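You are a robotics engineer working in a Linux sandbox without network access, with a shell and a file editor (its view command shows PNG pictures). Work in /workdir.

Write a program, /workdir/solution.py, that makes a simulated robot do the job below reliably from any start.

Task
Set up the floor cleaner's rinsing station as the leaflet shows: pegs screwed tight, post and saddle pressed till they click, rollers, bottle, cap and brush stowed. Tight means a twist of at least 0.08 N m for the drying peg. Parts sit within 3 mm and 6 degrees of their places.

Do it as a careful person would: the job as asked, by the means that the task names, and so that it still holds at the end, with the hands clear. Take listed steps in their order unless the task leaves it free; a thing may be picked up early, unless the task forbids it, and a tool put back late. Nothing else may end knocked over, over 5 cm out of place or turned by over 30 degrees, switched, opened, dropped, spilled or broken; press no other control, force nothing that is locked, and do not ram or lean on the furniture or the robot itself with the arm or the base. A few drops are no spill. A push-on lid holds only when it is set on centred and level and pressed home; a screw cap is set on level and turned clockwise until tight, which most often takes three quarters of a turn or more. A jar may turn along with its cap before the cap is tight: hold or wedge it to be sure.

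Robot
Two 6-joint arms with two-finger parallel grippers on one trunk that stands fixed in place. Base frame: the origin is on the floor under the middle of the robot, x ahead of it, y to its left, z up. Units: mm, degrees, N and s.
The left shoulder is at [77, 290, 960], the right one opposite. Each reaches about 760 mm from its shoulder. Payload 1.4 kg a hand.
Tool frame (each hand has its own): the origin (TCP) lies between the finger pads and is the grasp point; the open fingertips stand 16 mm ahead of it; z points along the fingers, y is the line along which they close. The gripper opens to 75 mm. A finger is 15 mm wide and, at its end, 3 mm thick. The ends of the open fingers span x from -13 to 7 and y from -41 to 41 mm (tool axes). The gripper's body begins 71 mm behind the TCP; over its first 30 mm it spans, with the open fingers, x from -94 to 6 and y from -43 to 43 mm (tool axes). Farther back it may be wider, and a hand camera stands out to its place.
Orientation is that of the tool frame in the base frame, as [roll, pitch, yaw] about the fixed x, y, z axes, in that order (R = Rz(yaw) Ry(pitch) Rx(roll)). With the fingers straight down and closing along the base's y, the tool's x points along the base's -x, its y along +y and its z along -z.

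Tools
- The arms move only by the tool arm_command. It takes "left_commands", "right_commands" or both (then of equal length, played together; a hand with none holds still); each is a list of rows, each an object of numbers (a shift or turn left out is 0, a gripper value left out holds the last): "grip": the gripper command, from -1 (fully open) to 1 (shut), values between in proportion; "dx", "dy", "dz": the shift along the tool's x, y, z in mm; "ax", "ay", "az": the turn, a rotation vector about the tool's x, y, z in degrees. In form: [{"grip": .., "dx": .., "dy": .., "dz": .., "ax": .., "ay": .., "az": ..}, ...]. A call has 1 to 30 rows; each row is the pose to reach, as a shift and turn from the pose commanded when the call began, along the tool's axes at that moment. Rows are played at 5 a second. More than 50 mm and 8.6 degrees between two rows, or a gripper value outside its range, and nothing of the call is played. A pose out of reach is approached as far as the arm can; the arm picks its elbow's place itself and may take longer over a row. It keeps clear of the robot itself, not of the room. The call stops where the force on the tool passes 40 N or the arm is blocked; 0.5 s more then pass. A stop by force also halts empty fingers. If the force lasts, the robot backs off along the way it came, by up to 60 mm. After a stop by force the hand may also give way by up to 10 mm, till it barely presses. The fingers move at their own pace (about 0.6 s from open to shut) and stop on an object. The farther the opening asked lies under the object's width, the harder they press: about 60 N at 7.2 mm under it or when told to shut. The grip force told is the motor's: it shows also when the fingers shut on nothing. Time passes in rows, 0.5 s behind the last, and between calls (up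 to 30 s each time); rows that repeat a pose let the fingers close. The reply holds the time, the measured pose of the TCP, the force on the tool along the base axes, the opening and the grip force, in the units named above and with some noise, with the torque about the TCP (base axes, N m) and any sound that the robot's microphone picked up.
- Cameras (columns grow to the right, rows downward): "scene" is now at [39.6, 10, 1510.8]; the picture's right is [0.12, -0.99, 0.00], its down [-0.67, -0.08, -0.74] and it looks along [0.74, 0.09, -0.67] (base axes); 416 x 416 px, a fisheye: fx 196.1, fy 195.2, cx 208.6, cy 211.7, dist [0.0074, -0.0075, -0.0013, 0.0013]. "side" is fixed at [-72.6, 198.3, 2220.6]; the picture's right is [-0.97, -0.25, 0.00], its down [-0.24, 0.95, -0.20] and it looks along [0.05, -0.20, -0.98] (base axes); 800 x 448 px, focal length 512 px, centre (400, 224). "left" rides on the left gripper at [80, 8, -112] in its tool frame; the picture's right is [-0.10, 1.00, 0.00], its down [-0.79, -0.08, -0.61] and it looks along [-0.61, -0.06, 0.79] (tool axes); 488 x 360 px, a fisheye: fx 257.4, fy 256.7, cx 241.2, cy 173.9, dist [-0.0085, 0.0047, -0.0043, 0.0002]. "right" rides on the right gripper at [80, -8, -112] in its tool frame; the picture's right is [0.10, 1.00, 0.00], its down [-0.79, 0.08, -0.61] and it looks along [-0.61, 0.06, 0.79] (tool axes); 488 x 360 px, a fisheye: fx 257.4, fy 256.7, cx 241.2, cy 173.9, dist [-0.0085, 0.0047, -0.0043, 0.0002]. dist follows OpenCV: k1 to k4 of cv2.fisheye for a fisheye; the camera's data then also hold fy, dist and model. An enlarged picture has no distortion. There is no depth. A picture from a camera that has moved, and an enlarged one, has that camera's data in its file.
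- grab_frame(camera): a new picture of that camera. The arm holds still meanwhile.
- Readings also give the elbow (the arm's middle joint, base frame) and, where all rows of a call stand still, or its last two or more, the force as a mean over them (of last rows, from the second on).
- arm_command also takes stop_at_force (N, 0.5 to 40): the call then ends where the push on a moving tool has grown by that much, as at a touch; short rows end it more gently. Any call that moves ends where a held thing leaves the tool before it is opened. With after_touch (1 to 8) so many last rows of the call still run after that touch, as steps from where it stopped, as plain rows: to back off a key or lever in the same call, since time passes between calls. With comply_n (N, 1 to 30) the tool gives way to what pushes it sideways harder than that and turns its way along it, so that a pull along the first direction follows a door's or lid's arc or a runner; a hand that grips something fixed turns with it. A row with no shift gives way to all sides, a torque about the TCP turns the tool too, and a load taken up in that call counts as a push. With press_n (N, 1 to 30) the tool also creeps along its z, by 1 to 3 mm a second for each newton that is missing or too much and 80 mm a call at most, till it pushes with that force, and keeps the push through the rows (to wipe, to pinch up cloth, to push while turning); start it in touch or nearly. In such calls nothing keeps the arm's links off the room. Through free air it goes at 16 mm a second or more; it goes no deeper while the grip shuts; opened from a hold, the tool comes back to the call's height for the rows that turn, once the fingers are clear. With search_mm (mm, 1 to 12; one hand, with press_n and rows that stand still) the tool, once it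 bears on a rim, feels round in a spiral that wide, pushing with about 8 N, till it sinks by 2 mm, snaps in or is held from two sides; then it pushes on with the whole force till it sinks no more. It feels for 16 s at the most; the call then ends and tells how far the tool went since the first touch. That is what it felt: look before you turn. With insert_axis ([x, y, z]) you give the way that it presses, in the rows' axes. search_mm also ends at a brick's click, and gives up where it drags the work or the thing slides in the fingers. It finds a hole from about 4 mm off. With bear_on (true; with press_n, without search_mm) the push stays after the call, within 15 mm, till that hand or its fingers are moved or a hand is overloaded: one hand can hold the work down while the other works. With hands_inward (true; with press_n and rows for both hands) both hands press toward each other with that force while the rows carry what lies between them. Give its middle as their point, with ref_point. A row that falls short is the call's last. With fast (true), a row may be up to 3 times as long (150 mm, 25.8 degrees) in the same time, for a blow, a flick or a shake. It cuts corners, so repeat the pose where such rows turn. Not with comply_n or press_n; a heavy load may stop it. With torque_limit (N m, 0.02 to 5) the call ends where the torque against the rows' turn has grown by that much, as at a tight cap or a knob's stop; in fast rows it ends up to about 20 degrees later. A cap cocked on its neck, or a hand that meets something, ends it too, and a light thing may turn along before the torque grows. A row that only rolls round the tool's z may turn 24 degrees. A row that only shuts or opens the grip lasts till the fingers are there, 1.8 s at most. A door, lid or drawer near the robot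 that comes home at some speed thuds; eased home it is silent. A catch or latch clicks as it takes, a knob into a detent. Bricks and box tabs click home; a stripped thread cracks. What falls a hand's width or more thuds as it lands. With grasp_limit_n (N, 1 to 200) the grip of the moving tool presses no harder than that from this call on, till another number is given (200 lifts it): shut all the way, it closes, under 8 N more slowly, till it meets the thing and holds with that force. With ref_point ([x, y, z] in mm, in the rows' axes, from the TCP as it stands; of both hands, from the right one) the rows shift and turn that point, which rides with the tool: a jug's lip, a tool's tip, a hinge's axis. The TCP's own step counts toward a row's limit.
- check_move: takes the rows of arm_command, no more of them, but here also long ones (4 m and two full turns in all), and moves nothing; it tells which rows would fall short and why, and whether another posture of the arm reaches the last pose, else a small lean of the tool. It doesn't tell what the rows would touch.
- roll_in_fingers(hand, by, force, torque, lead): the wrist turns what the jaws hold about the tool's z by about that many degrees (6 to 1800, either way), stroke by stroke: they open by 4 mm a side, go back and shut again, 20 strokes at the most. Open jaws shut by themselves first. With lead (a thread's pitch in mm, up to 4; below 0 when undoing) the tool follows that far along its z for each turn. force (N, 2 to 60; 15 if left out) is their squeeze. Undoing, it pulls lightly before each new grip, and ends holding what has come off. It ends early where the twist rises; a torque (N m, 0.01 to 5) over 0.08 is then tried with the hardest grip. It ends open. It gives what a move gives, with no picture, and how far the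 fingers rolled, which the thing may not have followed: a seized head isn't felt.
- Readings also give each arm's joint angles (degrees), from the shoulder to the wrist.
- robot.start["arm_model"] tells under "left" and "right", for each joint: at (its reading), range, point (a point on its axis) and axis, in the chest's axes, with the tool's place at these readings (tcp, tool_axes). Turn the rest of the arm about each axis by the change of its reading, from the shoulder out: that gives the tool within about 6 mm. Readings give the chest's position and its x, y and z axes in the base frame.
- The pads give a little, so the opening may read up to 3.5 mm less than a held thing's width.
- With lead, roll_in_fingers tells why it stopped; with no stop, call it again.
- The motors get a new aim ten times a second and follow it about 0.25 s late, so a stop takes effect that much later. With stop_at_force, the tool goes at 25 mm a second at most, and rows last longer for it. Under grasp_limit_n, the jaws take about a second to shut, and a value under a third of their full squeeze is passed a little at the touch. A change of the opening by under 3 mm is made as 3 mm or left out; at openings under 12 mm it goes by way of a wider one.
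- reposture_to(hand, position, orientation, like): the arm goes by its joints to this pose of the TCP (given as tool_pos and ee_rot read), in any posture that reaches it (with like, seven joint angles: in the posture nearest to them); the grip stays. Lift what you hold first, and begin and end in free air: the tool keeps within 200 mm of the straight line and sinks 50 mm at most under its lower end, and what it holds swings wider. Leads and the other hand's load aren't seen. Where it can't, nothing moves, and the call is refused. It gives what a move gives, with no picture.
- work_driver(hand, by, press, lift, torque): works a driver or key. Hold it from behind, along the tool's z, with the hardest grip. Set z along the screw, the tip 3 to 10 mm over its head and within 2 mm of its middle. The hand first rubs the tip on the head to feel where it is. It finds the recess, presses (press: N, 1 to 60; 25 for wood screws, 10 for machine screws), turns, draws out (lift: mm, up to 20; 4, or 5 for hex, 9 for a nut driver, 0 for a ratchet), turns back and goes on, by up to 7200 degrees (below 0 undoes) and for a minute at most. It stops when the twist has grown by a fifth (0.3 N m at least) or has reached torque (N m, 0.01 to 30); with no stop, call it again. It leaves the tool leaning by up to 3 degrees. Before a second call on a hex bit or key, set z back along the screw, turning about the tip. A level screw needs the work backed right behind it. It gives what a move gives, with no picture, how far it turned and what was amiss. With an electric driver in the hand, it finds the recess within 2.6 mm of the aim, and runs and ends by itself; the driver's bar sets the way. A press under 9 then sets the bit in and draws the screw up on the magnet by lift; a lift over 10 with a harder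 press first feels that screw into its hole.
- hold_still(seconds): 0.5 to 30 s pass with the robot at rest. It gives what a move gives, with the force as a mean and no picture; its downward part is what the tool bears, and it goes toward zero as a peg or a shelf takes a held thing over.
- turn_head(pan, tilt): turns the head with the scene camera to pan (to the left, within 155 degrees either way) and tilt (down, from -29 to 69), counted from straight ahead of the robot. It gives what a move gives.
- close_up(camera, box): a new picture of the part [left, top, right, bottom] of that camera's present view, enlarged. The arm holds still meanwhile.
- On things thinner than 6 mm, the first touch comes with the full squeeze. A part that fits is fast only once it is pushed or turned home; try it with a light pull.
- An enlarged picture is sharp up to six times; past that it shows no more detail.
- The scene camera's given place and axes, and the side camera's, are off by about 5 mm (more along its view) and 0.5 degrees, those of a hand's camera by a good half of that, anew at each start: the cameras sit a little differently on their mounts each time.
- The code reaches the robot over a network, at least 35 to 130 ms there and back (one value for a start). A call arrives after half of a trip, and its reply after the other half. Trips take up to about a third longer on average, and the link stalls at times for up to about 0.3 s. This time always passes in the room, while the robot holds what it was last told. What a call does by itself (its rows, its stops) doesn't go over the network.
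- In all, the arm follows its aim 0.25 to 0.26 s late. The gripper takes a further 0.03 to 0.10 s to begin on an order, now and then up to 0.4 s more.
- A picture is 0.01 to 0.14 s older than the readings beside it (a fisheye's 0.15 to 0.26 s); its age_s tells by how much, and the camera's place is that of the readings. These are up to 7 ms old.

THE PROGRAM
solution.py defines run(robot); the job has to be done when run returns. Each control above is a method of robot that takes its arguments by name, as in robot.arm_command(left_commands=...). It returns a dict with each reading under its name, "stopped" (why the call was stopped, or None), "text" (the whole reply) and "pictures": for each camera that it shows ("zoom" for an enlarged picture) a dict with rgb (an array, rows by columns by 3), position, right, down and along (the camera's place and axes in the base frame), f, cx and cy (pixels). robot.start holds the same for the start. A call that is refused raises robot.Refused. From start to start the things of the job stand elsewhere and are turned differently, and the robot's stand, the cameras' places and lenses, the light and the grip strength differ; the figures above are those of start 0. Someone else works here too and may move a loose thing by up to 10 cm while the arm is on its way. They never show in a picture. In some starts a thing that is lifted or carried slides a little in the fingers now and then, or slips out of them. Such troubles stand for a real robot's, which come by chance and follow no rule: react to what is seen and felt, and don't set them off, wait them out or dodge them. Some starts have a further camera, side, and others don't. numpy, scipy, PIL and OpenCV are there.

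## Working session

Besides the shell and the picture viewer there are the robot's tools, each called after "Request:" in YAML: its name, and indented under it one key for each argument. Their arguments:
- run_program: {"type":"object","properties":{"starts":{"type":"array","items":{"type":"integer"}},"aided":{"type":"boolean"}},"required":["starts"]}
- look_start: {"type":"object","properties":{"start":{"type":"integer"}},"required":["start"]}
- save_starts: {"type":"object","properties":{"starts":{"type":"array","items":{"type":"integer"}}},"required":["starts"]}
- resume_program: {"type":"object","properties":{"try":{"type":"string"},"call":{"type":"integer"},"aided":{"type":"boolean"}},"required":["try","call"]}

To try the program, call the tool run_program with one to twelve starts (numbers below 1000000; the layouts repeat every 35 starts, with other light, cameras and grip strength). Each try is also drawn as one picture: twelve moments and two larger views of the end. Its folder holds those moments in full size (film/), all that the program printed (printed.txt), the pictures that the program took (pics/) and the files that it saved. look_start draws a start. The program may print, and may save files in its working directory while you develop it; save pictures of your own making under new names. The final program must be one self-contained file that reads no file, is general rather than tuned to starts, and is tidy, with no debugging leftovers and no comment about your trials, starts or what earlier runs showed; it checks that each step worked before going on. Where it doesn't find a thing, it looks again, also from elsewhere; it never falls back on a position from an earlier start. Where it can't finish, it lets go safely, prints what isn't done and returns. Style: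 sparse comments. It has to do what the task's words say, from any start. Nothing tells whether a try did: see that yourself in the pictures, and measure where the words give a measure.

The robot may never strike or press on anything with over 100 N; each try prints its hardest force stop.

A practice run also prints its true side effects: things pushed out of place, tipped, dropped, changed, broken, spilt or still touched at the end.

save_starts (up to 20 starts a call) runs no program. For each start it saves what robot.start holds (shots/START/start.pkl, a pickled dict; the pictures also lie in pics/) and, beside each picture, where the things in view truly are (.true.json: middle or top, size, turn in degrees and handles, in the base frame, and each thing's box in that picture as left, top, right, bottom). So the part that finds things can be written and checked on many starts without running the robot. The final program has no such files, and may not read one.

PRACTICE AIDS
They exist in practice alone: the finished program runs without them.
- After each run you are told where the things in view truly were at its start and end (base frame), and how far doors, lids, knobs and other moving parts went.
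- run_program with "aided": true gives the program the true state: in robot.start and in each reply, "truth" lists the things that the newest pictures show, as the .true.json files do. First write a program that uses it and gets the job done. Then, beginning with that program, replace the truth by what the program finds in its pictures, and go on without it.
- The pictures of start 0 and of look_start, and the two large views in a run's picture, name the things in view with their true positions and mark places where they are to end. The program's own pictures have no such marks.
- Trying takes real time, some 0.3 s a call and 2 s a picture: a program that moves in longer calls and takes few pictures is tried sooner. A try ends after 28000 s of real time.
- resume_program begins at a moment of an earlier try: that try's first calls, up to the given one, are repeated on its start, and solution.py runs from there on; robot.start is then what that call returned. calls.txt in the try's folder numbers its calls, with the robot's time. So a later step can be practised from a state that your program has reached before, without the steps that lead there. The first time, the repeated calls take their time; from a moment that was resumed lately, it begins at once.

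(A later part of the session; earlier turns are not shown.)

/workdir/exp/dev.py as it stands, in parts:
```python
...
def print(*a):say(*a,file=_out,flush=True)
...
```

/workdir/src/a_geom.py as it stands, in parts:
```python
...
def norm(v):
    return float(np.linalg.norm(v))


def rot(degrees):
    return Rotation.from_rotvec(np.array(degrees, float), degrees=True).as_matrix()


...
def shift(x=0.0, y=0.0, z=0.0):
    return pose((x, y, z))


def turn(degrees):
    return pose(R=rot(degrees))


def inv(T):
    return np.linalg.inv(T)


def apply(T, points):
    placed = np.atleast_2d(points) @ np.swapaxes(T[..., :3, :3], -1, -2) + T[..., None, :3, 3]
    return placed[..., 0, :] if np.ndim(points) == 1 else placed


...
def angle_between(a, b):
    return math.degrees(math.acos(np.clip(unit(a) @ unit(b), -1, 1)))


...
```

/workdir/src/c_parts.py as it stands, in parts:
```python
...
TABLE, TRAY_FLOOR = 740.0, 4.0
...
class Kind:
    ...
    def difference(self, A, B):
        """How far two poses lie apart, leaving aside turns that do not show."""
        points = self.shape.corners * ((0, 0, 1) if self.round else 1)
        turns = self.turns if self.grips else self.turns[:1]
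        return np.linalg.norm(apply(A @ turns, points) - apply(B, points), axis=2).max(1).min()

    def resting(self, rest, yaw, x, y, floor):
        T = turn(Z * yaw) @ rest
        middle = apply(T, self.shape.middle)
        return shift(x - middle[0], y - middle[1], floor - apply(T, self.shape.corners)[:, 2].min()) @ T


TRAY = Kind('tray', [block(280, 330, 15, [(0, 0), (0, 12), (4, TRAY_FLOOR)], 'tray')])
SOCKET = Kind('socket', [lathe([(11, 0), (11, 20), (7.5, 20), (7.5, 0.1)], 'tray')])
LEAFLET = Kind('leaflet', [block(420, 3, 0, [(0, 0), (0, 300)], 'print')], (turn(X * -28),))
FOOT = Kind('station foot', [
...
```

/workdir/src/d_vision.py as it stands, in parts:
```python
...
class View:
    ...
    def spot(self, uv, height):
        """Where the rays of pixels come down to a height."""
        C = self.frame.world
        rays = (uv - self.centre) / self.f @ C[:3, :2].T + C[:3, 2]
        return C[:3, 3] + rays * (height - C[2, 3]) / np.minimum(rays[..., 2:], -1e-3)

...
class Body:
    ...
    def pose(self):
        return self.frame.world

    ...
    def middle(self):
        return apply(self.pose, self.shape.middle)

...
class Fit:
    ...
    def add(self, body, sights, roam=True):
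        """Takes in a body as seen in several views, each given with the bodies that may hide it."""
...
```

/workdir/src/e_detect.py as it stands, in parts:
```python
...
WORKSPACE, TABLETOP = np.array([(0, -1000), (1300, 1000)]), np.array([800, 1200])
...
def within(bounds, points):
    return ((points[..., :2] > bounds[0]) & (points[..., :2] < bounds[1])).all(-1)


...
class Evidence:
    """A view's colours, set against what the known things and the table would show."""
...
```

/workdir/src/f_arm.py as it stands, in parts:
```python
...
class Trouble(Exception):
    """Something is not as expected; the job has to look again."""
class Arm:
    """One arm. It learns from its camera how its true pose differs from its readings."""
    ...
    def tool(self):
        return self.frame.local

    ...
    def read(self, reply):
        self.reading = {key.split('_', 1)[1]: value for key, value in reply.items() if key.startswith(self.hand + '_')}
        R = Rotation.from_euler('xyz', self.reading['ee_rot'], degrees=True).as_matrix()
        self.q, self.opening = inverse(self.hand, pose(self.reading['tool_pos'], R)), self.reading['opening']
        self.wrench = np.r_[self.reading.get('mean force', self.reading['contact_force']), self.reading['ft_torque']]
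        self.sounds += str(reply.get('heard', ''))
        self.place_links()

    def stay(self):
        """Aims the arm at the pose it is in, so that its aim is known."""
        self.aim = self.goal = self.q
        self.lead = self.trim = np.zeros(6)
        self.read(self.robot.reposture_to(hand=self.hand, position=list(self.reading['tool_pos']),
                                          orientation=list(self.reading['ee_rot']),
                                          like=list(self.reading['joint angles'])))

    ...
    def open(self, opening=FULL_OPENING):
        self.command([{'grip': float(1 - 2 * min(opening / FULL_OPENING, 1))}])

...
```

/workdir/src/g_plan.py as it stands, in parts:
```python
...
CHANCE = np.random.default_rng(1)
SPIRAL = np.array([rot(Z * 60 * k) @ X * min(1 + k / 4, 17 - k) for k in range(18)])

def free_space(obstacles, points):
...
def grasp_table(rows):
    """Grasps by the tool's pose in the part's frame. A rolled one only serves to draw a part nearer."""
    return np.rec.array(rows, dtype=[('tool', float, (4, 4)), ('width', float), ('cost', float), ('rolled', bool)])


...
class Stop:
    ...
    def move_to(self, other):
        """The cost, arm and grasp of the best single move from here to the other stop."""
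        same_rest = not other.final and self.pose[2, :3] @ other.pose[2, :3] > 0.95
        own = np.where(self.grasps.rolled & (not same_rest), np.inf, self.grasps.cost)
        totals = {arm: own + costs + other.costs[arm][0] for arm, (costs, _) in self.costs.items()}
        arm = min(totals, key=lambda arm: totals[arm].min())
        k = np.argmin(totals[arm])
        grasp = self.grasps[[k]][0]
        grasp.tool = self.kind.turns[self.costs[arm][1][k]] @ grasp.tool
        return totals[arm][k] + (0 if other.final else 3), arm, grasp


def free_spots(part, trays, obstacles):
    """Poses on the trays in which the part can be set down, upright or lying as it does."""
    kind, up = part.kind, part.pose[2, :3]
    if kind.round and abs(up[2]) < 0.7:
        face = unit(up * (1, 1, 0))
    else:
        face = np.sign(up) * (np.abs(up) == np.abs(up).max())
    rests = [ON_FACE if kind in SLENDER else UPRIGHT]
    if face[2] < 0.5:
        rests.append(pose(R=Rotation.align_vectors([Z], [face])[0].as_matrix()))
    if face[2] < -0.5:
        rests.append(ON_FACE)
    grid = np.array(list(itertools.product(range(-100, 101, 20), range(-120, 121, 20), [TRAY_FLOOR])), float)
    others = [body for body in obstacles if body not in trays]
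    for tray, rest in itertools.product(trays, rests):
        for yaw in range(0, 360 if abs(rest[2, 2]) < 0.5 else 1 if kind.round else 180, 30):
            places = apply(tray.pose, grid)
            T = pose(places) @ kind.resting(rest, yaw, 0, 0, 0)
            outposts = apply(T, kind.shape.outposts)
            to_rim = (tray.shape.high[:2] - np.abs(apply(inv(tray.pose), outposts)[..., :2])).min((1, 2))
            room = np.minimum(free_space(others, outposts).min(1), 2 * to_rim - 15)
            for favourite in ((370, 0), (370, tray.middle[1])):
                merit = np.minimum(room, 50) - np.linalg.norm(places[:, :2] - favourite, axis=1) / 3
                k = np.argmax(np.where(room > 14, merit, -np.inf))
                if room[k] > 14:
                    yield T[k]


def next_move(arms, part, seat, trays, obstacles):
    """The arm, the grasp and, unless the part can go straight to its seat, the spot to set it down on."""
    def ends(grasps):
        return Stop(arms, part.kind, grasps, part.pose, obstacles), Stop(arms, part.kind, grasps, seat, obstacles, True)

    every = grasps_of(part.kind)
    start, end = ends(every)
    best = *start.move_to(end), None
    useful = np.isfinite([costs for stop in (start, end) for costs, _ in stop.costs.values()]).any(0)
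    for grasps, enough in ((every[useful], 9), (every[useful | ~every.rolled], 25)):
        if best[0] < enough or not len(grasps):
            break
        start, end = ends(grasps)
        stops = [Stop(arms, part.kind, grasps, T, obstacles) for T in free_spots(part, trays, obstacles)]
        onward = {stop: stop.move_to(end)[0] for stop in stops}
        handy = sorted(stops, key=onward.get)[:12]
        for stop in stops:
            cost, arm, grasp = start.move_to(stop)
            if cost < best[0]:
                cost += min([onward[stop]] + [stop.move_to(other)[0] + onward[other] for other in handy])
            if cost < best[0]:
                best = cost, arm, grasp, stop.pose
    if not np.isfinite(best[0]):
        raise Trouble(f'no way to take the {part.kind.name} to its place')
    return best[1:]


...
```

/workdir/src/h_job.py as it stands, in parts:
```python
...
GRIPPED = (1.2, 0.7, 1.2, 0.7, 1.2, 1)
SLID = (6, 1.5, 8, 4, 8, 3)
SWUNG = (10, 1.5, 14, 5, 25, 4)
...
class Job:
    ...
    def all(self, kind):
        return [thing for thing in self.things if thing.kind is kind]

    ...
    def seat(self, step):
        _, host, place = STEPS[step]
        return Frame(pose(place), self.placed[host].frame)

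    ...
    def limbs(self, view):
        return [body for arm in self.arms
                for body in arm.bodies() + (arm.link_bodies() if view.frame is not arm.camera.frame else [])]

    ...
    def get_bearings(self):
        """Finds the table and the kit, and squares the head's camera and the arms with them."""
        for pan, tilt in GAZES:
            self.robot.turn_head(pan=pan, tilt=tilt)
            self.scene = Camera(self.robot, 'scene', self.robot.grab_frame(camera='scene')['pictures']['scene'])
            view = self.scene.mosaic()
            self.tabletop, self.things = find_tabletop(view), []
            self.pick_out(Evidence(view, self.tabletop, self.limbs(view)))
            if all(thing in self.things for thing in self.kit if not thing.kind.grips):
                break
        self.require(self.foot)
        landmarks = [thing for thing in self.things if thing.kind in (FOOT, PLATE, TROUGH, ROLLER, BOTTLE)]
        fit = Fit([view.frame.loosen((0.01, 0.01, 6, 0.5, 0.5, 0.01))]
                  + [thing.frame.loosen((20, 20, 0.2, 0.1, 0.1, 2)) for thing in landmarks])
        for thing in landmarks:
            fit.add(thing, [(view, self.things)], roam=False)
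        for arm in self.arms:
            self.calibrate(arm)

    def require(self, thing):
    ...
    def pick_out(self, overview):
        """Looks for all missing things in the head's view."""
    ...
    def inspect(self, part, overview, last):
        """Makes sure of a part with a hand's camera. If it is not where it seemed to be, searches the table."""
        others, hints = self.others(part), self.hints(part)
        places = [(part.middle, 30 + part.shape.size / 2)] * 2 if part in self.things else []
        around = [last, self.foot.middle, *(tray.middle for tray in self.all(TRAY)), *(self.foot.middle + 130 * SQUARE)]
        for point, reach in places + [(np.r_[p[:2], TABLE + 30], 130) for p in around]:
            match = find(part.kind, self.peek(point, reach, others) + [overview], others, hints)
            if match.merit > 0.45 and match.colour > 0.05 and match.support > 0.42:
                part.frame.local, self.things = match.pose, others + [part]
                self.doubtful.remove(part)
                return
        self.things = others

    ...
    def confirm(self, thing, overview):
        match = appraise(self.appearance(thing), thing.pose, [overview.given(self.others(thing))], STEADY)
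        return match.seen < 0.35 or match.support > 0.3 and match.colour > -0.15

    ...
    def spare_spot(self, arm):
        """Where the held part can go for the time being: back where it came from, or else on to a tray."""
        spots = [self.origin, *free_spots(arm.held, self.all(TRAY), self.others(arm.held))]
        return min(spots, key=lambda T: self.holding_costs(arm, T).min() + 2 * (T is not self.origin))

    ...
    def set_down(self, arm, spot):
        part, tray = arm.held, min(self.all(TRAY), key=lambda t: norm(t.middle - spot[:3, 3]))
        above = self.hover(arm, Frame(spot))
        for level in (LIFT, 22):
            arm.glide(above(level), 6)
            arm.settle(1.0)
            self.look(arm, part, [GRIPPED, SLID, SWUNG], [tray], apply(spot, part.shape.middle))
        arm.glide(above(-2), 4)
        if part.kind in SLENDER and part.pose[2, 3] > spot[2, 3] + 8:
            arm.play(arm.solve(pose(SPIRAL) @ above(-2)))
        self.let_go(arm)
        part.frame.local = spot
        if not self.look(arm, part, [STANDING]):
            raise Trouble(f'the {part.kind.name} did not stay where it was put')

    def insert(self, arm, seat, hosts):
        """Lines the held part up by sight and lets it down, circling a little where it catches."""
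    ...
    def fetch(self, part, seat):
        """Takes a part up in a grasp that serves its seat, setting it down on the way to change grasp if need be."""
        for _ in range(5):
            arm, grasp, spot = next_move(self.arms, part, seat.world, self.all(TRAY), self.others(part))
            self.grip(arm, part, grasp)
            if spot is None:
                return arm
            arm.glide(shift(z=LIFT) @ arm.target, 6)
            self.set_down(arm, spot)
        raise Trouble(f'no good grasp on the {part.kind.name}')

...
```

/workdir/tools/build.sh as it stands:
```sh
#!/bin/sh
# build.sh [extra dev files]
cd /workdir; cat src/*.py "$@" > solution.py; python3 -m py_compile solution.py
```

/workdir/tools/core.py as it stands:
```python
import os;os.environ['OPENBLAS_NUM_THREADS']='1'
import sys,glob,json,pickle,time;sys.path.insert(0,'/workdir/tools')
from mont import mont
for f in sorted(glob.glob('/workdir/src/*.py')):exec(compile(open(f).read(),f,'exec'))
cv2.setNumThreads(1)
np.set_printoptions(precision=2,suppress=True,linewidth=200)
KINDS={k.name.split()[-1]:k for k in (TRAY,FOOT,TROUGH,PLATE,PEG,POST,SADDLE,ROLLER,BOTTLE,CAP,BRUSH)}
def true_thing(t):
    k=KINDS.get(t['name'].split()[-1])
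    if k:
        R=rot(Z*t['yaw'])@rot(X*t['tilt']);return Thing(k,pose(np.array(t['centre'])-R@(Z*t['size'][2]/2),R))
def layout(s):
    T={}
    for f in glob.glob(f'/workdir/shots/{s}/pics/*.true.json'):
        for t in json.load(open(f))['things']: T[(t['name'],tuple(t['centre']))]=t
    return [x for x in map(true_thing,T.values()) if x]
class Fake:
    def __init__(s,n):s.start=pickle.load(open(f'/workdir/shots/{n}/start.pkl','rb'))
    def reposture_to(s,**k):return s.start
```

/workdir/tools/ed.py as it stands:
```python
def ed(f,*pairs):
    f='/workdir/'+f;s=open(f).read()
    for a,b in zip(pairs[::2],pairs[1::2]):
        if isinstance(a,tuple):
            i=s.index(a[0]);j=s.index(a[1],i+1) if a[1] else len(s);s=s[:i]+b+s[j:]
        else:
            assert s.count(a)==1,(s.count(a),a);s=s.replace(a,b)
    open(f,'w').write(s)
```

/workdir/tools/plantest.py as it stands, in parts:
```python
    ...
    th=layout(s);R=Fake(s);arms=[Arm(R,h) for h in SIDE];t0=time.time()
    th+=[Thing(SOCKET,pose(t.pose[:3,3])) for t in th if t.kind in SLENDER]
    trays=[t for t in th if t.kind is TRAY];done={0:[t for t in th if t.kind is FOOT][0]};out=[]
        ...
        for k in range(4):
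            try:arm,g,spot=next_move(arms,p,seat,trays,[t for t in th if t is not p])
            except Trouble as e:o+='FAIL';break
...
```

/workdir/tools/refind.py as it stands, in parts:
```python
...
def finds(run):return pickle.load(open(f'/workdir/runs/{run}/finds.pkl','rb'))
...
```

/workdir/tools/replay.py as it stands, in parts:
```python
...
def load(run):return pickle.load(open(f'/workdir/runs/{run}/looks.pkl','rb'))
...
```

```bash
cd /workdir && for d in runs/018*; do awk '/^STEP/{s=$2} /level/{l=$2;h=$4} /wiggled/{printf "s%s L%s %s>%s | ", s,l,h,$3}' $d/dev.txt; echo; done; grep -h stroke runs/018_start70/dev.txt | cut -c1-130 | head -40; grep -h SEATED runs/018*/dev.txt | awk '{print $2,$3}' | sort | uniq -c | head -0; grep -h "SEATED parking\|SEATED drying" runs/018*/dev.txt | grep False
```

```text
s1 L0 6.9>2.4 | s2 L28 32.6>34.9 | s2 L28 32.9>32.7 | s2 L28 31.6>32.4 | s3 L2 10.5>9.2 | s3 L2 8.6>6.5 | s5 L14 17.6>17.1 | s5 L14 19.9>14.7 | s6 L4.5 11.7>7.1 | s11 L22 25.1>25.5 | 
s1 L0 6.4>2.7 | s3 L2 10.7>6.5 | s5 L14 19.6>16.9 | s6 L4.5 8.3>7.4 | s9 L8 12.1>6.3 | s10 L9 13.7>11.6 | 

s1 L0 7.5>4.3 | s2 L28 31.7>32.1 | s3 L2 9.6>6.4 | s6 L4.5 12.7>11.3 | s6 L4.5 10.6>9.1 | s7 L70 73.5>69.8 | 
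s1 L0 6.4>2.0 | s2 L28 35.8>30.0 | s5 L14 19.3>17.9 | s5 L14 17.5>14.9 | 
s2 L28 31.6>32.8 | s4 L2 10.3>6.8 | s5 L14 19.8>13.6 | s6 L4.5 10.6>2.9 | s7 L70 73.5>68.3 | s9 L8 13.3>5.4 | s10 L9 12.5>9.8 | s11 L22 25.1>22.9 | 
s2 L28 34.1>30.1 | s3 L2 10.8>8.7 | s4 L2 10.1>6.6 | s6 L4.5 11.0>11.0 | s7 L70 73.9>69.2 | s8 L70 74.0>74.7 | s9 L8 12.7>9.1 | s10 L9 16.8>10.0 | s11 L22 26.4>25.2 | s11 L22 25.1>21.5 | 
s3 L2 9.9>9.4 | s3 L2 8.8>6.1 | s6 L4.5 9.8>4.4 | s9 L8 12.8>7.7 | 
s3 L2 10.8>6.9 | s6 L4.5 10.1>6.5 | s9 L8 12.0>12.2 | s9 L8 11.0>7.4 | 
s1 L0 4.9>2.9 | s5 L14 20.2>19.1 | s5 L14 23.2>23.3 | s10 L9 13.1>13.5 | 
   stroke 921 False 0 twist 0.14 0.19 [-1.8 -0.8  4.   0.2  0.4  0.3] [-6.7 -9.1  0.9] 17.0 22.3 
   stroke 821 False 0 twist 0.08 0.09 [-1.8 -0.9 -0.4 -0.   1.   0.1] [-4.6 -5.  -0.3] 17.0 16.6 
   stroke 721 False 0 twist 0.19 0.11 [-1.5 -0.7  6.5  0.1 -0.1 -0.6] [ -6.9 -10.   -0.3] 17.0 15.8 
   stroke 621 False 0 twist 0.01 0.03 [-2.5 -0.8  2.4 -0.   0.5  0.1] [1.4 0.9 1.7] 17.0 15.6 
   stroke 521 False 0 twist 0.07 0.07 [-2.6 -0.7 -1.   0.1  0.6 -0. ] [-2.6 -4.1  0.4] 17.0 15.3 
   stroke 421 False 0 twist 0.04 0.06 [-2.3 -0.8  3.  -0.3  0.5  0.2] [-3.5 -3.6  1. ] 17.0 16.6 
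   stroke 321 False 0 twist 0.09 0.11 [-2.8 -0.6  2.9  0.   0.9  0.1] [-2.9 -4.3  0.7] 17.2 16.4 
   stroke 221 False 0 twist 0.17 0.23 [-1.5 -0.9  0.9 -0.1  1.   0.4] [ -8.1 -11.8   0.4] 17.0 16.2 
   stroke 191 True 0 twist 0.08 0.04 [-1.  -0.3  3.4  0.2 -0.1 -0.2] [-2.5 -2.4  1.1] 16.8 35.9 
   stroke 91 False 0 twist -0.03 -0.03 [-1.3 -0.8  3.5  0.   0.3 -0. ] [5.9 6.3 1.8] 17.0 16.5 
   stroke -9 False 0 twist 0.10 0.17 [-2.  -0.7  3.7 -0.1  0.5  0.5] [-2.7 -4.1  1.6] 17.0 15.7 
   stroke -109 False 0 twist 0.18 0.34 [-2.7 -0.8  4.6  0.   0.4  1. ] [-3.1 -4.3  0.6] 17.0 16.6 
   stroke -139 True 1 twist 0.58 0.82 [ 1.7  2.6  4.5  0.1 -0.8  1.6] [-6.3 -7.9  1.5] 17.0 34.8 
   stroke -169 True 2 twist 0.38 0.66 [ 1.7  2.2  5.3  0.3 -0.9  1.8] [ 0.9 -1.7 -0.3] 17.0 34.9 
   stroke -199 True 3 twist 0.43 0.74 [ 1.6  2.2  4.8  0.  -0.9  2.1] [6.7 4.7 0.3] 17.0 35.7 
   stroke 1102 False 0 twist 0.05 0.07 [ 0.2 -0.4  4.2  0.1 -0.2  0.1] [ 0.3 -1.8  0.1] 17.0 20.1 
   stroke 982 False 0 twist 0.07 0.13 [ 1.  -0.7  4.2  0.   0.   0.4] [-5.3 -2.6  0.7] 17.0 14.1 
   stroke 862 False 0 twist 0.05 0.09 [ 1.  -0.8  3.7 -0.  -0.1  0.3] [-1.1 -2.   0.9] 17.0 15.7 
   stroke 742 False 0 twist 0.15 0.14 [ 0.2 -0.   3.4 -0.1 -0.6 -0. ] [-3.5 -5.5 -0.5] 17.0 15.1 
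   stroke 622 False 0 twist 0.03 0.06 [ 1.5 -1.1  2.6 -0.1 -0.2  0.2] [-1.4 -1.9 -0.5] 17.0 13.6 
   stroke 502 False 0 twist 0.06 0.08 [ 0.5 -0.7  2.7  0.2 -0.2  0.1] [-2.  -2.2 -0.3] 17.0 15.7 
   stroke 382 False 0 twist -0.01 0.02 [ 1.1 -0.5  3.5  0.1  0.1  0.2] [-2. -2.  1.] 17.0 15.3 
   stroke 262 False 0 twist 0.01 0.01 [-0.3 -0.   3.1  0.1 -0.9  0. ] [-0.3  0.4 -0.2] 17.0 15.3 
   stroke 142 False 0 twist 0.06 0.04 [ 0.4 -0.1  1.9 -0.1 -0.6 -0.1] [ 1.8 -0.2  1.2] 17.0 15.8 
   stroke 22 False 0 twist 0.18 0.40 [ 0.3 -0.5  2.3 -0.5 -0.1  1.5] [-1.7 -2.3  0.4] 17.0 15.6 
   stroke -8 True 1 twist 0.44 0.86 [ 3.4  1.5  4.4 -0.1 -1.2  2.8] [6.  1.4 0.5] 17.0 36.6 
   stroke -38 True 2 twist 0.49 0.90 [ 2.5  1.   4.4 -0.2 -1.1  2.7] [ 0.  -1.6  2.3] 17.0 36.2 
   stroke -68 True 3 twist 0.46 0.88 [ 2.9  1.1  3.2 -0.3 -1.1  2.8] [-1.7 -1.4 -0.8] 17.0 36.5 
```

```bash
cd /workdir && grep -h GONE runs/01[4-8]*/dev.txt | sort | uniq | cut -c1-100 | head -40; grep -h "^ confirm" runs/018*/dev.txt | tr ' ' '\n' | awk '/^[a-z][a-z][a-z]$/{n=$0} /\//{split($0,a,"/"); if(a[4]>=35){c[n]++; if(!(n in ms)||a[3]<ms[n])ms[n]=a[3]; if(!(n in mc)||a[2]<mc[n])mc[n]=a[2]} else h[n]++} END{for(n in c)print n,c[n],"min support",ms[n],"min colour",mc[n],"hidden",h[n]}'
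```

```text
  survey: GONE bot 26/-15/67/78 [ 301. -142.  818.] err 6
  survey: GONE bot 26/-17/67/77 [ 292. -152.  817.] err 9
  survey: GONE bot 28/-16/69/77 [ 292. -152.  817.] err 9
  survey: GONE bot 28/-16/69/78 [ 292. -152.  817.] err 9
  survey: GONE bot 29/-17/70/76 [ 292. -152.  817.] err 9
  survey: GONE bot 29/-17/71/76 [ 301. -141.  818.] err 6
  survey: GONE bot 29/-17/71/78 [ 293. -151.  817.] err 9
  survey: GONE foo -25/2/18/100 [444.  31. 765.] err 21
  survey: GONE pla 39/36/34/81 [ 411. -155.  789.] err 3
  survey: GONE sad 10/9/30/41 [510. 274. 758.] err 7
  survey: GONE sad 40/26/31/100 [505. 280. 758.] err 9
  survey: GONE tro 22/5/34/50 [ 410. -153.  778.] err 4
  survey: GONE tro 24/8/35/52 [ 409. -153.  779.] err 4
cap 115 min support 59 min colour 45 hidden 
bot 114 min support 51 min colour -17 hidden 
foo 125 min support 42 min colour 12 hidden 
sad 53 min support 43 min colour 40 hidden 1
bru 115 min support 44 min colour 27 hidden 
pos 43 min support 63 min colour 30 hidden 
rol 229 min support 54 min colour 10 hidden 
peg 59 min support 55 min colour 18 hidden 
lea 125 min support 44 min colour 81 hidden 
pla 114 min support 51 min colour 31 hidden 
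tra 250 min support 44 min colour 70 hidden 
tro 109 min support 41 min colour 1 hidden 
```

```bash
cd /workdir && cat > /tmp/e.py <<'E'
import sys;sys.path.insert(0,'/workdir/tools')
from ed import ed
ed('src/g_plan.py',
"SPIRAL = np.array([rot(Z * 60 * k) @ X * min(1 + k / 4, 17 - k) for k in range(18)])",
"SPIRAL = np.array([rot(Z * 60 * k) @ (1, 0, -k / 5) * min(1 + k / 4, 17 - k) for k in range(18)])",
"""        same_rest = not other.final and self.pose[2, :3] @ other.pose[2, :3] > 0.95
        own = np.where(self.grasps.rolled & (not same_rest), np.inf, self.grasps.cost)
""","""        firm = other.final and bool(self.kind.fastening) or self.pose[2, :3] @ other.pose[2, :3] < 0.95
        own = np.where(self.grasps.rolled & firm, np.inf, self.grasps.cost)
""",
'A rolled one only serves to draw a part nearer.','A rolled one only serves to carry a part as it lies.',
'''def free_spots(part, trays, obstacles):
    """Poses on the trays in which''','''def free_spots(part, tabletop, obstacles):
    """Poses on the trays and the table in which''',
("    grid = np.array(list(itertools.product(range(-100","def next_move"),
'''    places = np.array(list(itertools.product(range(240, 601, 20), range(-540, 541, 20), [TABLE])))
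    loose = [thing for thing in obstacles if thing.kind is not TRAY]
    floors = [(tray.pose, tray.shape.high[:2], TRAY_FLOOR, loose) for tray in obstacles if tray not in loose]
    floors.append((shift(*tabletop.mean(0)), TABLETOP / 2 - 40, 0, obstacles))
    for (floor, half, height, others), rest in itertools.product(floors, rests):
        here = places[within((-half, half), apply(inv(floor), places)) & (free_space(others, places + Z * 10) > 14)]
        for yaw in range(0, 360 if abs(rest[2, 2]) < 0.5 else 1 if kind.round else 180, 30) if len(here) else ():
            T = pose(here) @ kind.resting(rest, yaw, height)
            outposts = apply(T, kind.shape.outposts)
            to_rim = (half - np.abs(apply(inv(floor), outposts)[..., :2])).min((1, 2))
            room = np.minimum(free_space(others, outposts).min(1), 2 * to_rim - 15)
            for favourite in ((370, 0), (370, floor[1, 3] if height else part.middle[1])):
                merit = np.minimum(room, 50) - np.linalg.norm(here[:, :2] - favourite, axis=1) / 3
                k = np.argmax(np.where(room > 14, merit, -np.inf))
                if room[k] > 14:
                    yield T[k]


''',
"def next_move(arms, part, seat, trays, obstacles):","def next_move(arms, part, seat, tabletop, obstacles):",
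"free_spots(part, trays, obstacles)]","free_spots(part, tabletop, obstacles)]")
ed('src/c_parts.py',("    def resting(","\n\nTRAY = Kind"),'''    def resting(self, rest, yaw, floor):
        T = turn(Z * yaw) @ rest
        return shift(*-apply(T, self.shape.middle)[:2], floor - apply(T, self.shape.corners)[:, 2].min()) @ T
''')
ed('src/h_job.py',
"free_spots(arm.held, self.all(TRAY), ","free_spots(arm.held, self.tabletop, ",
"or else on to a tray.","or else on a free spot.",
"next_move(self.arms, part, seat.world, self.all(TRAY), ","next_move(self.arms, part, seat.world, self.tabletop, ",
"        part, tray = arm.held, min(self.all(TRAY), key=lambda t: norm(t.middle - spot[:3, 3]))\n",
"        part, trays = arm.held, [tray for tray in self.all(TRAY) if norm(tray.middle - spot[:3, 3]) < 250]\n",
"[GRIPPED, SLID, SWUNG], [tray], ","[GRIPPED, SLID, SWUNG], trays, ",
"match.support > 0.3 and match.colour > -0.15","match.support + min(match.colour, 0) > 0.3",
"""            fit.add(thing, [(view, self.things)], roam=False)
""","""            fit.add(thing, [(view, self.things)], roam=False)
        self.things = landmarks
        self.pick_out(Evidence(view, self.tabletop, self.limbs(view)))
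""",
"            if match.merit > 0.45 and match.colour > 0.05 and match.support > 0.42:\n",
"""            expected = any(part.kind.difference(match.pose, T) < 5 for T in hints)
            if match.merit > 0.45 and match.colour > 0.05 and match.support > 0.42 or expected and match.support > 0.58:
""")
E
./py /tmp/e.py; grep -n "resting" src/*.py tools/*.py | head
cat >> tools/core.py <<'E'
TOP=np.array([(150,-620),(950,580)])
E
sed -i 's/next_move(arms,p,seat,trays,/next_move(arms,p,seat,TOP,/; s/^    th+=\[Thing(SOCKET/    f=[t for t in th if t.kind is FOOT][0];th.append(Thing(LEAFLET,shift(max(t.middle[0] for t in th if t.kind is TRAY)+300,f.middle[1],TABLE)@LEAFLET.resting(LEAFLET.rests[0],-90,0)))\n&/' tools/plantest.py
(./py tools/plantest.py 0 1 2 3 4 5 6 7 8 9 > /tmp/a.txt &  ./py tools/plantest.py 10 11 12 13 14 15 16 17 18 19 > /tmp/b.txt; wait; cat /tmp/a.txt /tmp/b.txt); ./py -c "
import pickle,glob
for f in sorted(glob.glob('runs/018*/finds.pkl')):print(pickle.load(open(f,'rb'))[0]['top'].ravel())"
```

```text
src/c_parts.py:72:    def resting(self, rest, yaw, floor):
src/g_plan.py:158:            T = pose(here) @ kind.resting(rest, yaw, height)
0 [422.   8.] -92 trou:L0(1) plat:L0(1) peg:R40(1) peg:R20(1) post:L0>L30(2) sadd:L10>L30(2) roll:R50(2) roll:R30(1) bott:R40(1) cap:R20(1) brus:R20(1) 14s
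1 [371.  40.] 162 trou:L0(1) plat:L0(1) peg:R10(1) peg:R0(1) post:L50(2) sadd:L40(2) roll:R40(1) roll:R20(1) bott:R10(1) cap:R30(1) brus:R20(1) 3s
2 [466. -12.] -98 trou:L10(1) plat:L10(1) peg:L40(1) peg:R20(1) post:L18r>L30(2) sadd:L20(2) roll:R60(2) roll:R30(1) bott:R40(1) cap:R30(1) brus:R20(1) 7s
3 [429.  46.] 18 trou:L20(1) plat:L20(1) peg:R10(1) peg:L50(1) post:L20(1) sadd:L30>L30(2) roll:R30(1) roll:R50(2) bott:R0(1) cap:R20(1) brus:R40(1) 8s
4 [350. -10.] 11 trou:L10(1) plat:L20(1) peg:R0(1) peg:R30(1) post:L20(2) sadd:L30(2) roll:R20(1) roll:R40(1) bott:R0(1) cap:R10(1) brus:R20(1) 3s
5 [413. 119.] -88 trou:L0(1) plat:L0(1) peg:L20(1) peg:R30(1) post:L10>L30(2) sadd:L20(1) roll:L60(2) roll:R40(1) bott:L40(1) cap:R40(1) brus:R30(1) 8s
6 [489. 102.] -101 trou:L0(1) plat:L10(1) peg:L30(1) peg:R30(1) post:L10>L30(2) sadd:L30>L20(2) roll:L60(1) roll:R40(1) bott:R50(1) cap:R50(1) brus:R40(1) 10s
7 [441. -13.] -3 trou:L20(2) plat:L30(1) peg:R10(1) peg:R40(1) post:L20(4) sadd:L20(1) roll:R40(1) roll:R50(2) bott:R0(1) cap:R10(1) brus:R30(1) 3s
8 [516.  49.] -89 trou:L10(1) plat:L10(1) peg:L40(1) peg:R40(1) post:L20>L30(2) sadd:L31r>L30(2) roll:L70(2) roll:R50(1) bott:R40(1) cap:R40(1) brus:R40(1) 10s
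9 [379. -56.] -88 trou:L10(1) plat:L10(1) peg:R20(1) peg:R10(1) post:L10r>L30(2) sadd:L30(2) roll:R40(1) roll:R30(1) bott:R30(1) cap:R10(1) brus:R10(1) 9s
10 [408. -88.] 4 trou:R40(1) plat:L40(1) peg:R10(1) peg:R20(1) post:L20(2) sadd:L20>L30(2) roll:R40(1) roll:R40(1) bott:R0(1) cap:R10(1) brus:R20(1) 9s
11 [449.  54.] -84 trou:L0(1) plat:L0(1) peg:L30(1) peg:R30(1) post:L10>L30(2) sadd:L30>L20(2) roll:R60(2) roll:R40(1) bott:R40(1) cap:R30(1) brus:R30(1) 11s
12 [287. -98.] 102 trou:L10(1) plat:L20(1) peg:R10(1) peg:R0(1) post:L10>L30>R10(1) sadd:L10>L40>R10(1) roll:R20(1) roll:R20(1) bott:R0(1) cap:R10(1) brus:R10(1) 38s
13 [449.  35.] -85 trou:L0(1) plat:L10(1) peg:L40(1) peg:R30(1) post:L40>L30(2) sadd:L30>L30(2) roll:R60(2) roll:R40(1) bott:R40(1) cap:R30(1) brus:R30(1) 10s
14 [425. -54.] -101 trou:L10(1) plat:L10(1) peg:R30(1) peg:R10(1) post:L22r>L30(2) sadd:L30(2) roll:R40(2) roll:R30(1) bott:R40(1) cap:R20(1) brus:R10(1) 8s
15 [368. -57.] -88 trou:L0(1) plat:L10(1) peg:R20(1) peg:R10(1) post:L30(2) sadd:L30(2) roll:R30(1) roll:R20(1) bott:R10(1) cap:R20(1) brus:R10(1) 3s
16 [365. -86.] -83 trou:L22r(1) plat:L10(1) peg:R10(1) peg:R10(1) post:R40>R10(1) sadd:L0>L30(2) roll:R30(1) roll:R20(1) bott:R30(1) cap:R10(1) brus:R10(1) 14s
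17 [442.  29.] 2 trou:L20(1) plat:L30(1) peg:R20(1) peg:R50(1) post:L20>L30(2) sadd:L30>L30(2) roll:R40(1) roll:R50(2) bott:R0(1) cap:R20(1) brus:R30(1) 13s
18 [377. -42.] -83 trou:L10(1) plat:L10(1) peg:R20(1) peg:R10(1) post:L30(1) sadd:L0>L30(2) roll:R40(1) roll:R20(1) bott:R30(1) cap:R20(1) brus:R10(1) 8s
19 [377. 100.] -86 trou:L10(1) plat:L0(1) peg:L20(1) peg:R20(1) post:L0>L30(2) sadd:L0>L20(2) roll:L50(1) roll:R30(1) bott:L40(1) cap:R30(1) brus:R20(1) 14s
[ 245. -650. 1045.  550.]
[ 145. -650.  945.  550.]
[ 175. -715.  975.  485.]
[ 135. -495.  935.  705.]
[ 135. -710.  935.  490.]
[ 245. -600. 1045.  600.]
[ 200. -550. 1000.  650.]
[ 225. -605. 1025.  595.]
[ 240. -545. 1040.  655.]
[ 160. -685.  960.  515.]
```

```bash
cd /workdir && for f in $(grep -l "left the tool" runs/*/dev.txt); do echo "== $f"; grep -n -B2 -A6 "STOPPED.*left the tool" $f | grep -v confirm | cut -c1-170; done | head -120
```

```text
== runs/014_start35/dev.txt
151- look68 [709] t964 r brush ok brH44 brS50 d [-1.5, 0.9, 0.0, 0.0, -0.1, 0.1] arm [0.9, 2.0, -0.3] 0.3 host [] cpu0.1
152-   [723] heard: thud
153:   [723] STOPPED stopped in row 6 (right hand): the held thing left the tool; the commanded pose is now the measured one
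154-Looking again: the right arm was stopped: stopped in row 6 (right hand): the held thing left the tool; the commanded pose is now the measured one
155-  survey: tray [447.48 312.2  746.  ] -> [444. 308. 746.] [0. 0. 1.]
156-  survey: brush [422.35 -36.76 984.02] -> [350. -25. 810.] [-0.98 -0.21  0.07]
157-STEP 11 brush 739
158-   [743] left hand out of reach, approached as far as the arm can: row 2 (row 2: the arm would meet the robot's body; short by 14.0 mm and 4.0 degrees)
159- look69 [745] t1015 l brush NO brH13 brS28 d [0.0, 0.0, 0.0, 0.0, 0.0, 0.0] arm [1.8, 2.9, -2.2] 0.5 host [] cpu0.1
== runs/014_start7/dev.txt
103-STEP 7 roller 482
104- look42 [488] t689 r roller ok roH58 roS56 d [1.0, 1.0, 0.0, -0.2, 0.5, -0.7] arm [0.3, 1.6, -0.4] 0.7 host [] cpu0.1
105:   [498] STOPPED stopped in row 4 (right hand): the held thing left the tool; the commanded pose is now the measured one
106-Looking again: the right arm was stopped: stopped in row 4 (right hand): the held thing left the tool; the commanded pose is now the measured one
107-  survey: roller [ 524.49 -283.51  886.09] -> [ 506. -357.  813.] [0. 0. 1.]
108-STEP 7 roller 513
109- look43 [518] t727 r roller ok roH58 roS56 d [0.7, 0.9, -0.3, -0.1, 0.5, -0.4] arm [-1.5, -1.5, 0.3] 0.2 host [] cpu0.1
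110- look44 [534] t746 r roller* ok foH56 foS61 foW57 peH77 peS77 peW61 roH57 roS60 roW58 d [2.3, 0.2, -1.6, 0.1, -0.2, 0.2] arm [-1.5, -0.1, -1.2] 0.3 host [0.5, 0.7] cp
111- look45 [542] t751 r roller* ok foH56 foS60 foW59 peH84 peS76 peW67 roH59 roS62 roW62 d [-0.0, 0.0, 0.0, 0.1, -0.0, 0.2] arm [1.1, -0.2, -0.6] 0.1 host [0.3, 0.2] cpu
== runs/015_start11/dev.txt
166-   stroke -909 4 twist 0.11 [ 1.3 -1.9  2.8 -0.2  0.1  0.4] [4.1 3.3 0.9] 17.1 23.6 
167-   stroke -1029 5 twist 0.29 [-1.3 -0.7  0.2 -0.2  0.5  1.2] [-7.3 -8.4  0.1] 17.1 24.1 
168:   [638] STOPPED stopped in row 21 (right hand): the held thing left the tool; the commanded pose is now the measured one
169-Looking again: the right arm was stopped: stopped in row 21 (right hand): the held thing left the tool; the commanded pose is now the measured one
170- find41 [651] 1 drying peg 91/33/67/100 [513. -34. 814.] [-0.  0.  1.] err 12 cpu1
171- find42 [653] 2 drying peg 104/45/70/96 [519. -34. 806.] [-0.01 -0.    1.  ] err 5 cpu2
173-STEP 4 drying peg 653
174- look35 [658] t1474 r peg ok peH78 peS75 d [3.2, -0.5, 0.0, -0.2, -0.2, 0.8] arm [-0.3, 0.4, -1.2] 0.2 host [] cpu0.2
== runs/016_start17/dev.txt
118-   stroke -805 1 twist -0.01 [ 15.  -10.6   0.4  -0.4  -1.4  -1.4] [ -5.4 -12.8   0.1] 14.2 31.9 
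119-   stroke -910 1 twist 0.45 [ 11.9 -15.3   0.5  -0.8  -1.4  -1.7] [ 7.3 -0.3 -0.2] 14.1 30.9 
120:   [449] STOPPED stopped in row 18 (right hand): the held thing left the tool; the commanded pose is now the measured one
121-Looking again: the right arm was stopped: stopped in row 18 (right hand): the held thing left the tool; the commanded pose is now the measured one
122-  survey: GONE foo -25/2/18/100 [444.  31. 765.] err 21
123- find37 [463] 1 station 157/20/61/100 [428.  21. 796.] [-0. -0.  1.] err 4 cpu1
124- find38 [463] 1 drying peg 94/38/65/100 [516.  78. 818.] [-0. -0.  1.] err 14 cpu1
125- find39 [465] 2 drying peg 108/44/73/96 [525.  80. 806.] [-0. -0.  1.] err 4 cpu3
== runs/016_start45/dev.txt
53-STEP 1 rinsing trough 93
54- look14 [99] t180 r trough ok trH58 trS58 d [3.3, -3.4, -0.5, -0.0, -0.3, 0.1] arm [-0.3, -2.8, -1.0] 0.4 host [] cpu0.3
55:   [109] STOPPED stopped in row 5 (right hand): the held thing left the tool; the commanded pose is now the measured one
56-Looking again: the right arm was stopped: stopped in row 5 (right hand): the held thing left the tool; the commanded pose is now the measured one
57- find37 [123] 1 rinsing trough 137/69/54/100 [330. 243. 766.] [0.   0.01 1.  ] err 8 cpu1
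58- find38 [125] 2 rinsing trough 115/51/53/100 [330. 243. 765.] [0.   0.01 1.  ] err 8 cpu3
60-STEP 1 rinsing trough 125
61- look15 [130] t230 r trough ok trH45 trS58 d [1.6, -4.1, 4.6, -1.8, 0.6, -0.6] arm [2.0, 1.3, -2.1] 0.3 host [] cpu0.2
== runs/016_start46/dev.txt
62-STEP 2 scrubbing plate 146
63- look18 [151] t255 l plate ok plH76 plS74 d [1.7, -1.4, 0.2, -0.0, -0.2, 0.1] arm [-2.3, -1.0, -2.1] 0.5 host [] cpu0.2
64:   [159] STOPPED stopped in row 7 (left hand): the held thing left the tool; the commanded pose is now the measured one
65-Looking again: the left arm was stopped: stopped in row 7 (left hand): the held thing left the tool; the commanded pose is now the measured one
66- find37 [174] 1 scrubbing plate 163/73/74/100 [432. 382. 771.] [-0. -0.  1.] err 4 cpu1
67- find38 [176] 2 scrubbing plate 156/67/74/100 [432. 381. 771.] [-0. -0.  1.] err 5 cpu2
69-STEP 2 scrubbing plate 176
70- look19 [181] t299 l plate ok plH75 plS76 d [2.3, -0.7, 0.2, -0.1, -0.1, 0.0] arm [1.4, -0.4, 0.7] 0.3 host [] cpu0.2
== runs/018_start15/dev.txt
53-STEP 1 rinsing trough 93
54- look14 [98] t181 l trough ok trH63 trS60 d [-1.1, 0.0, -0.0, 0.0, 0.1, 0.0] arm [0.2, -1.5, -0.0] 0.2 host [] cpu0.2
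55:   [106] STOPPED stopped in row 3 (left hand): the held thing left the tool; the commanded pose is now the measured one
56-Looking again: the left arm was stopped: stopped in row 3 (left hand): the held thing left the tool; the commanded pose is now the measured one
57- find37 [121] 1 rinsing trough 136/61/57/100 [246. 285. 765.] [-0. -0.  1.] err 3 cpu1
58- find38 [123] 2 rinsing trough 124/51/56/100 [246. 285. 765.] [ 0. -0.  1.] err 3 cpu3
60-STEP 1 rinsing trough 123
61- look15 [128] t228 l trough ok trH50 trS59 d [-1.2, -2.7, -0.2, -0.0, 0.1, 0.1] arm [0.5, -1.6, -0.2] 0.3 host [] cpu0.2
```

```bash
cd /workdir && cat > exp/drop.py <<'E'

# ---- practice drops
_rng=None;DROPS={};_mount=Job.mount;_command=Arm.command;_grip=Job.grip;STATE={'left':None,'step':0}
def mount(self,step):
    global _rng
    if _rng is None:
        _rng=np.random.default_rng(int(abs(self.foot.middle[0]*1000)))
        DROPS.update({int(s):int(_rng.integers(6,34)) for s in _rng.choice(np.arange(2,12),NDROP,replace=False)});print('plan',DROPS)
    STATE['step']=step;return _mount(self,step)
def grip(self,arm,part,grasp):
    _grip(self,arm,part,grasp);STATE['left']=DROPS.pop(STATE['step'],None)
    print('  grasp',arm.hand,'lean %.0f'%angle_between(arm.tool[:3,2],-Z),'rolled' if grasp.rolled else '',grasp.tool[:3,3],grasp.width,arm.opening)
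def command(self,rows,**k):
    if self.held and STATE['left'] is not None:
        if STATE['left']<=len(rows):
            n=STATE['left'];STATE['left']=None;g=float(1-2*min((self.opening+8)/75,1))
            self.read(self.robot.arm_command(**{self.hand+'_commands':rows[:n-1]+[dict(r,grip=g) for r in rows[n-1:n+1]]}))
            print('DROP',self.held.kind.name,self.held.middle.round());self.stay()
            raise Trouble('practice drop')
        STATE['left']-=len(rows)
    return _command(self,rows,**k)
Job.mount=mount;Job.grip=grip;Arm.command=command;NDROP=3
E
tools/build.sh exp/dev.py exp/t2.py exp/drop.py
```

```text
(no output)
```

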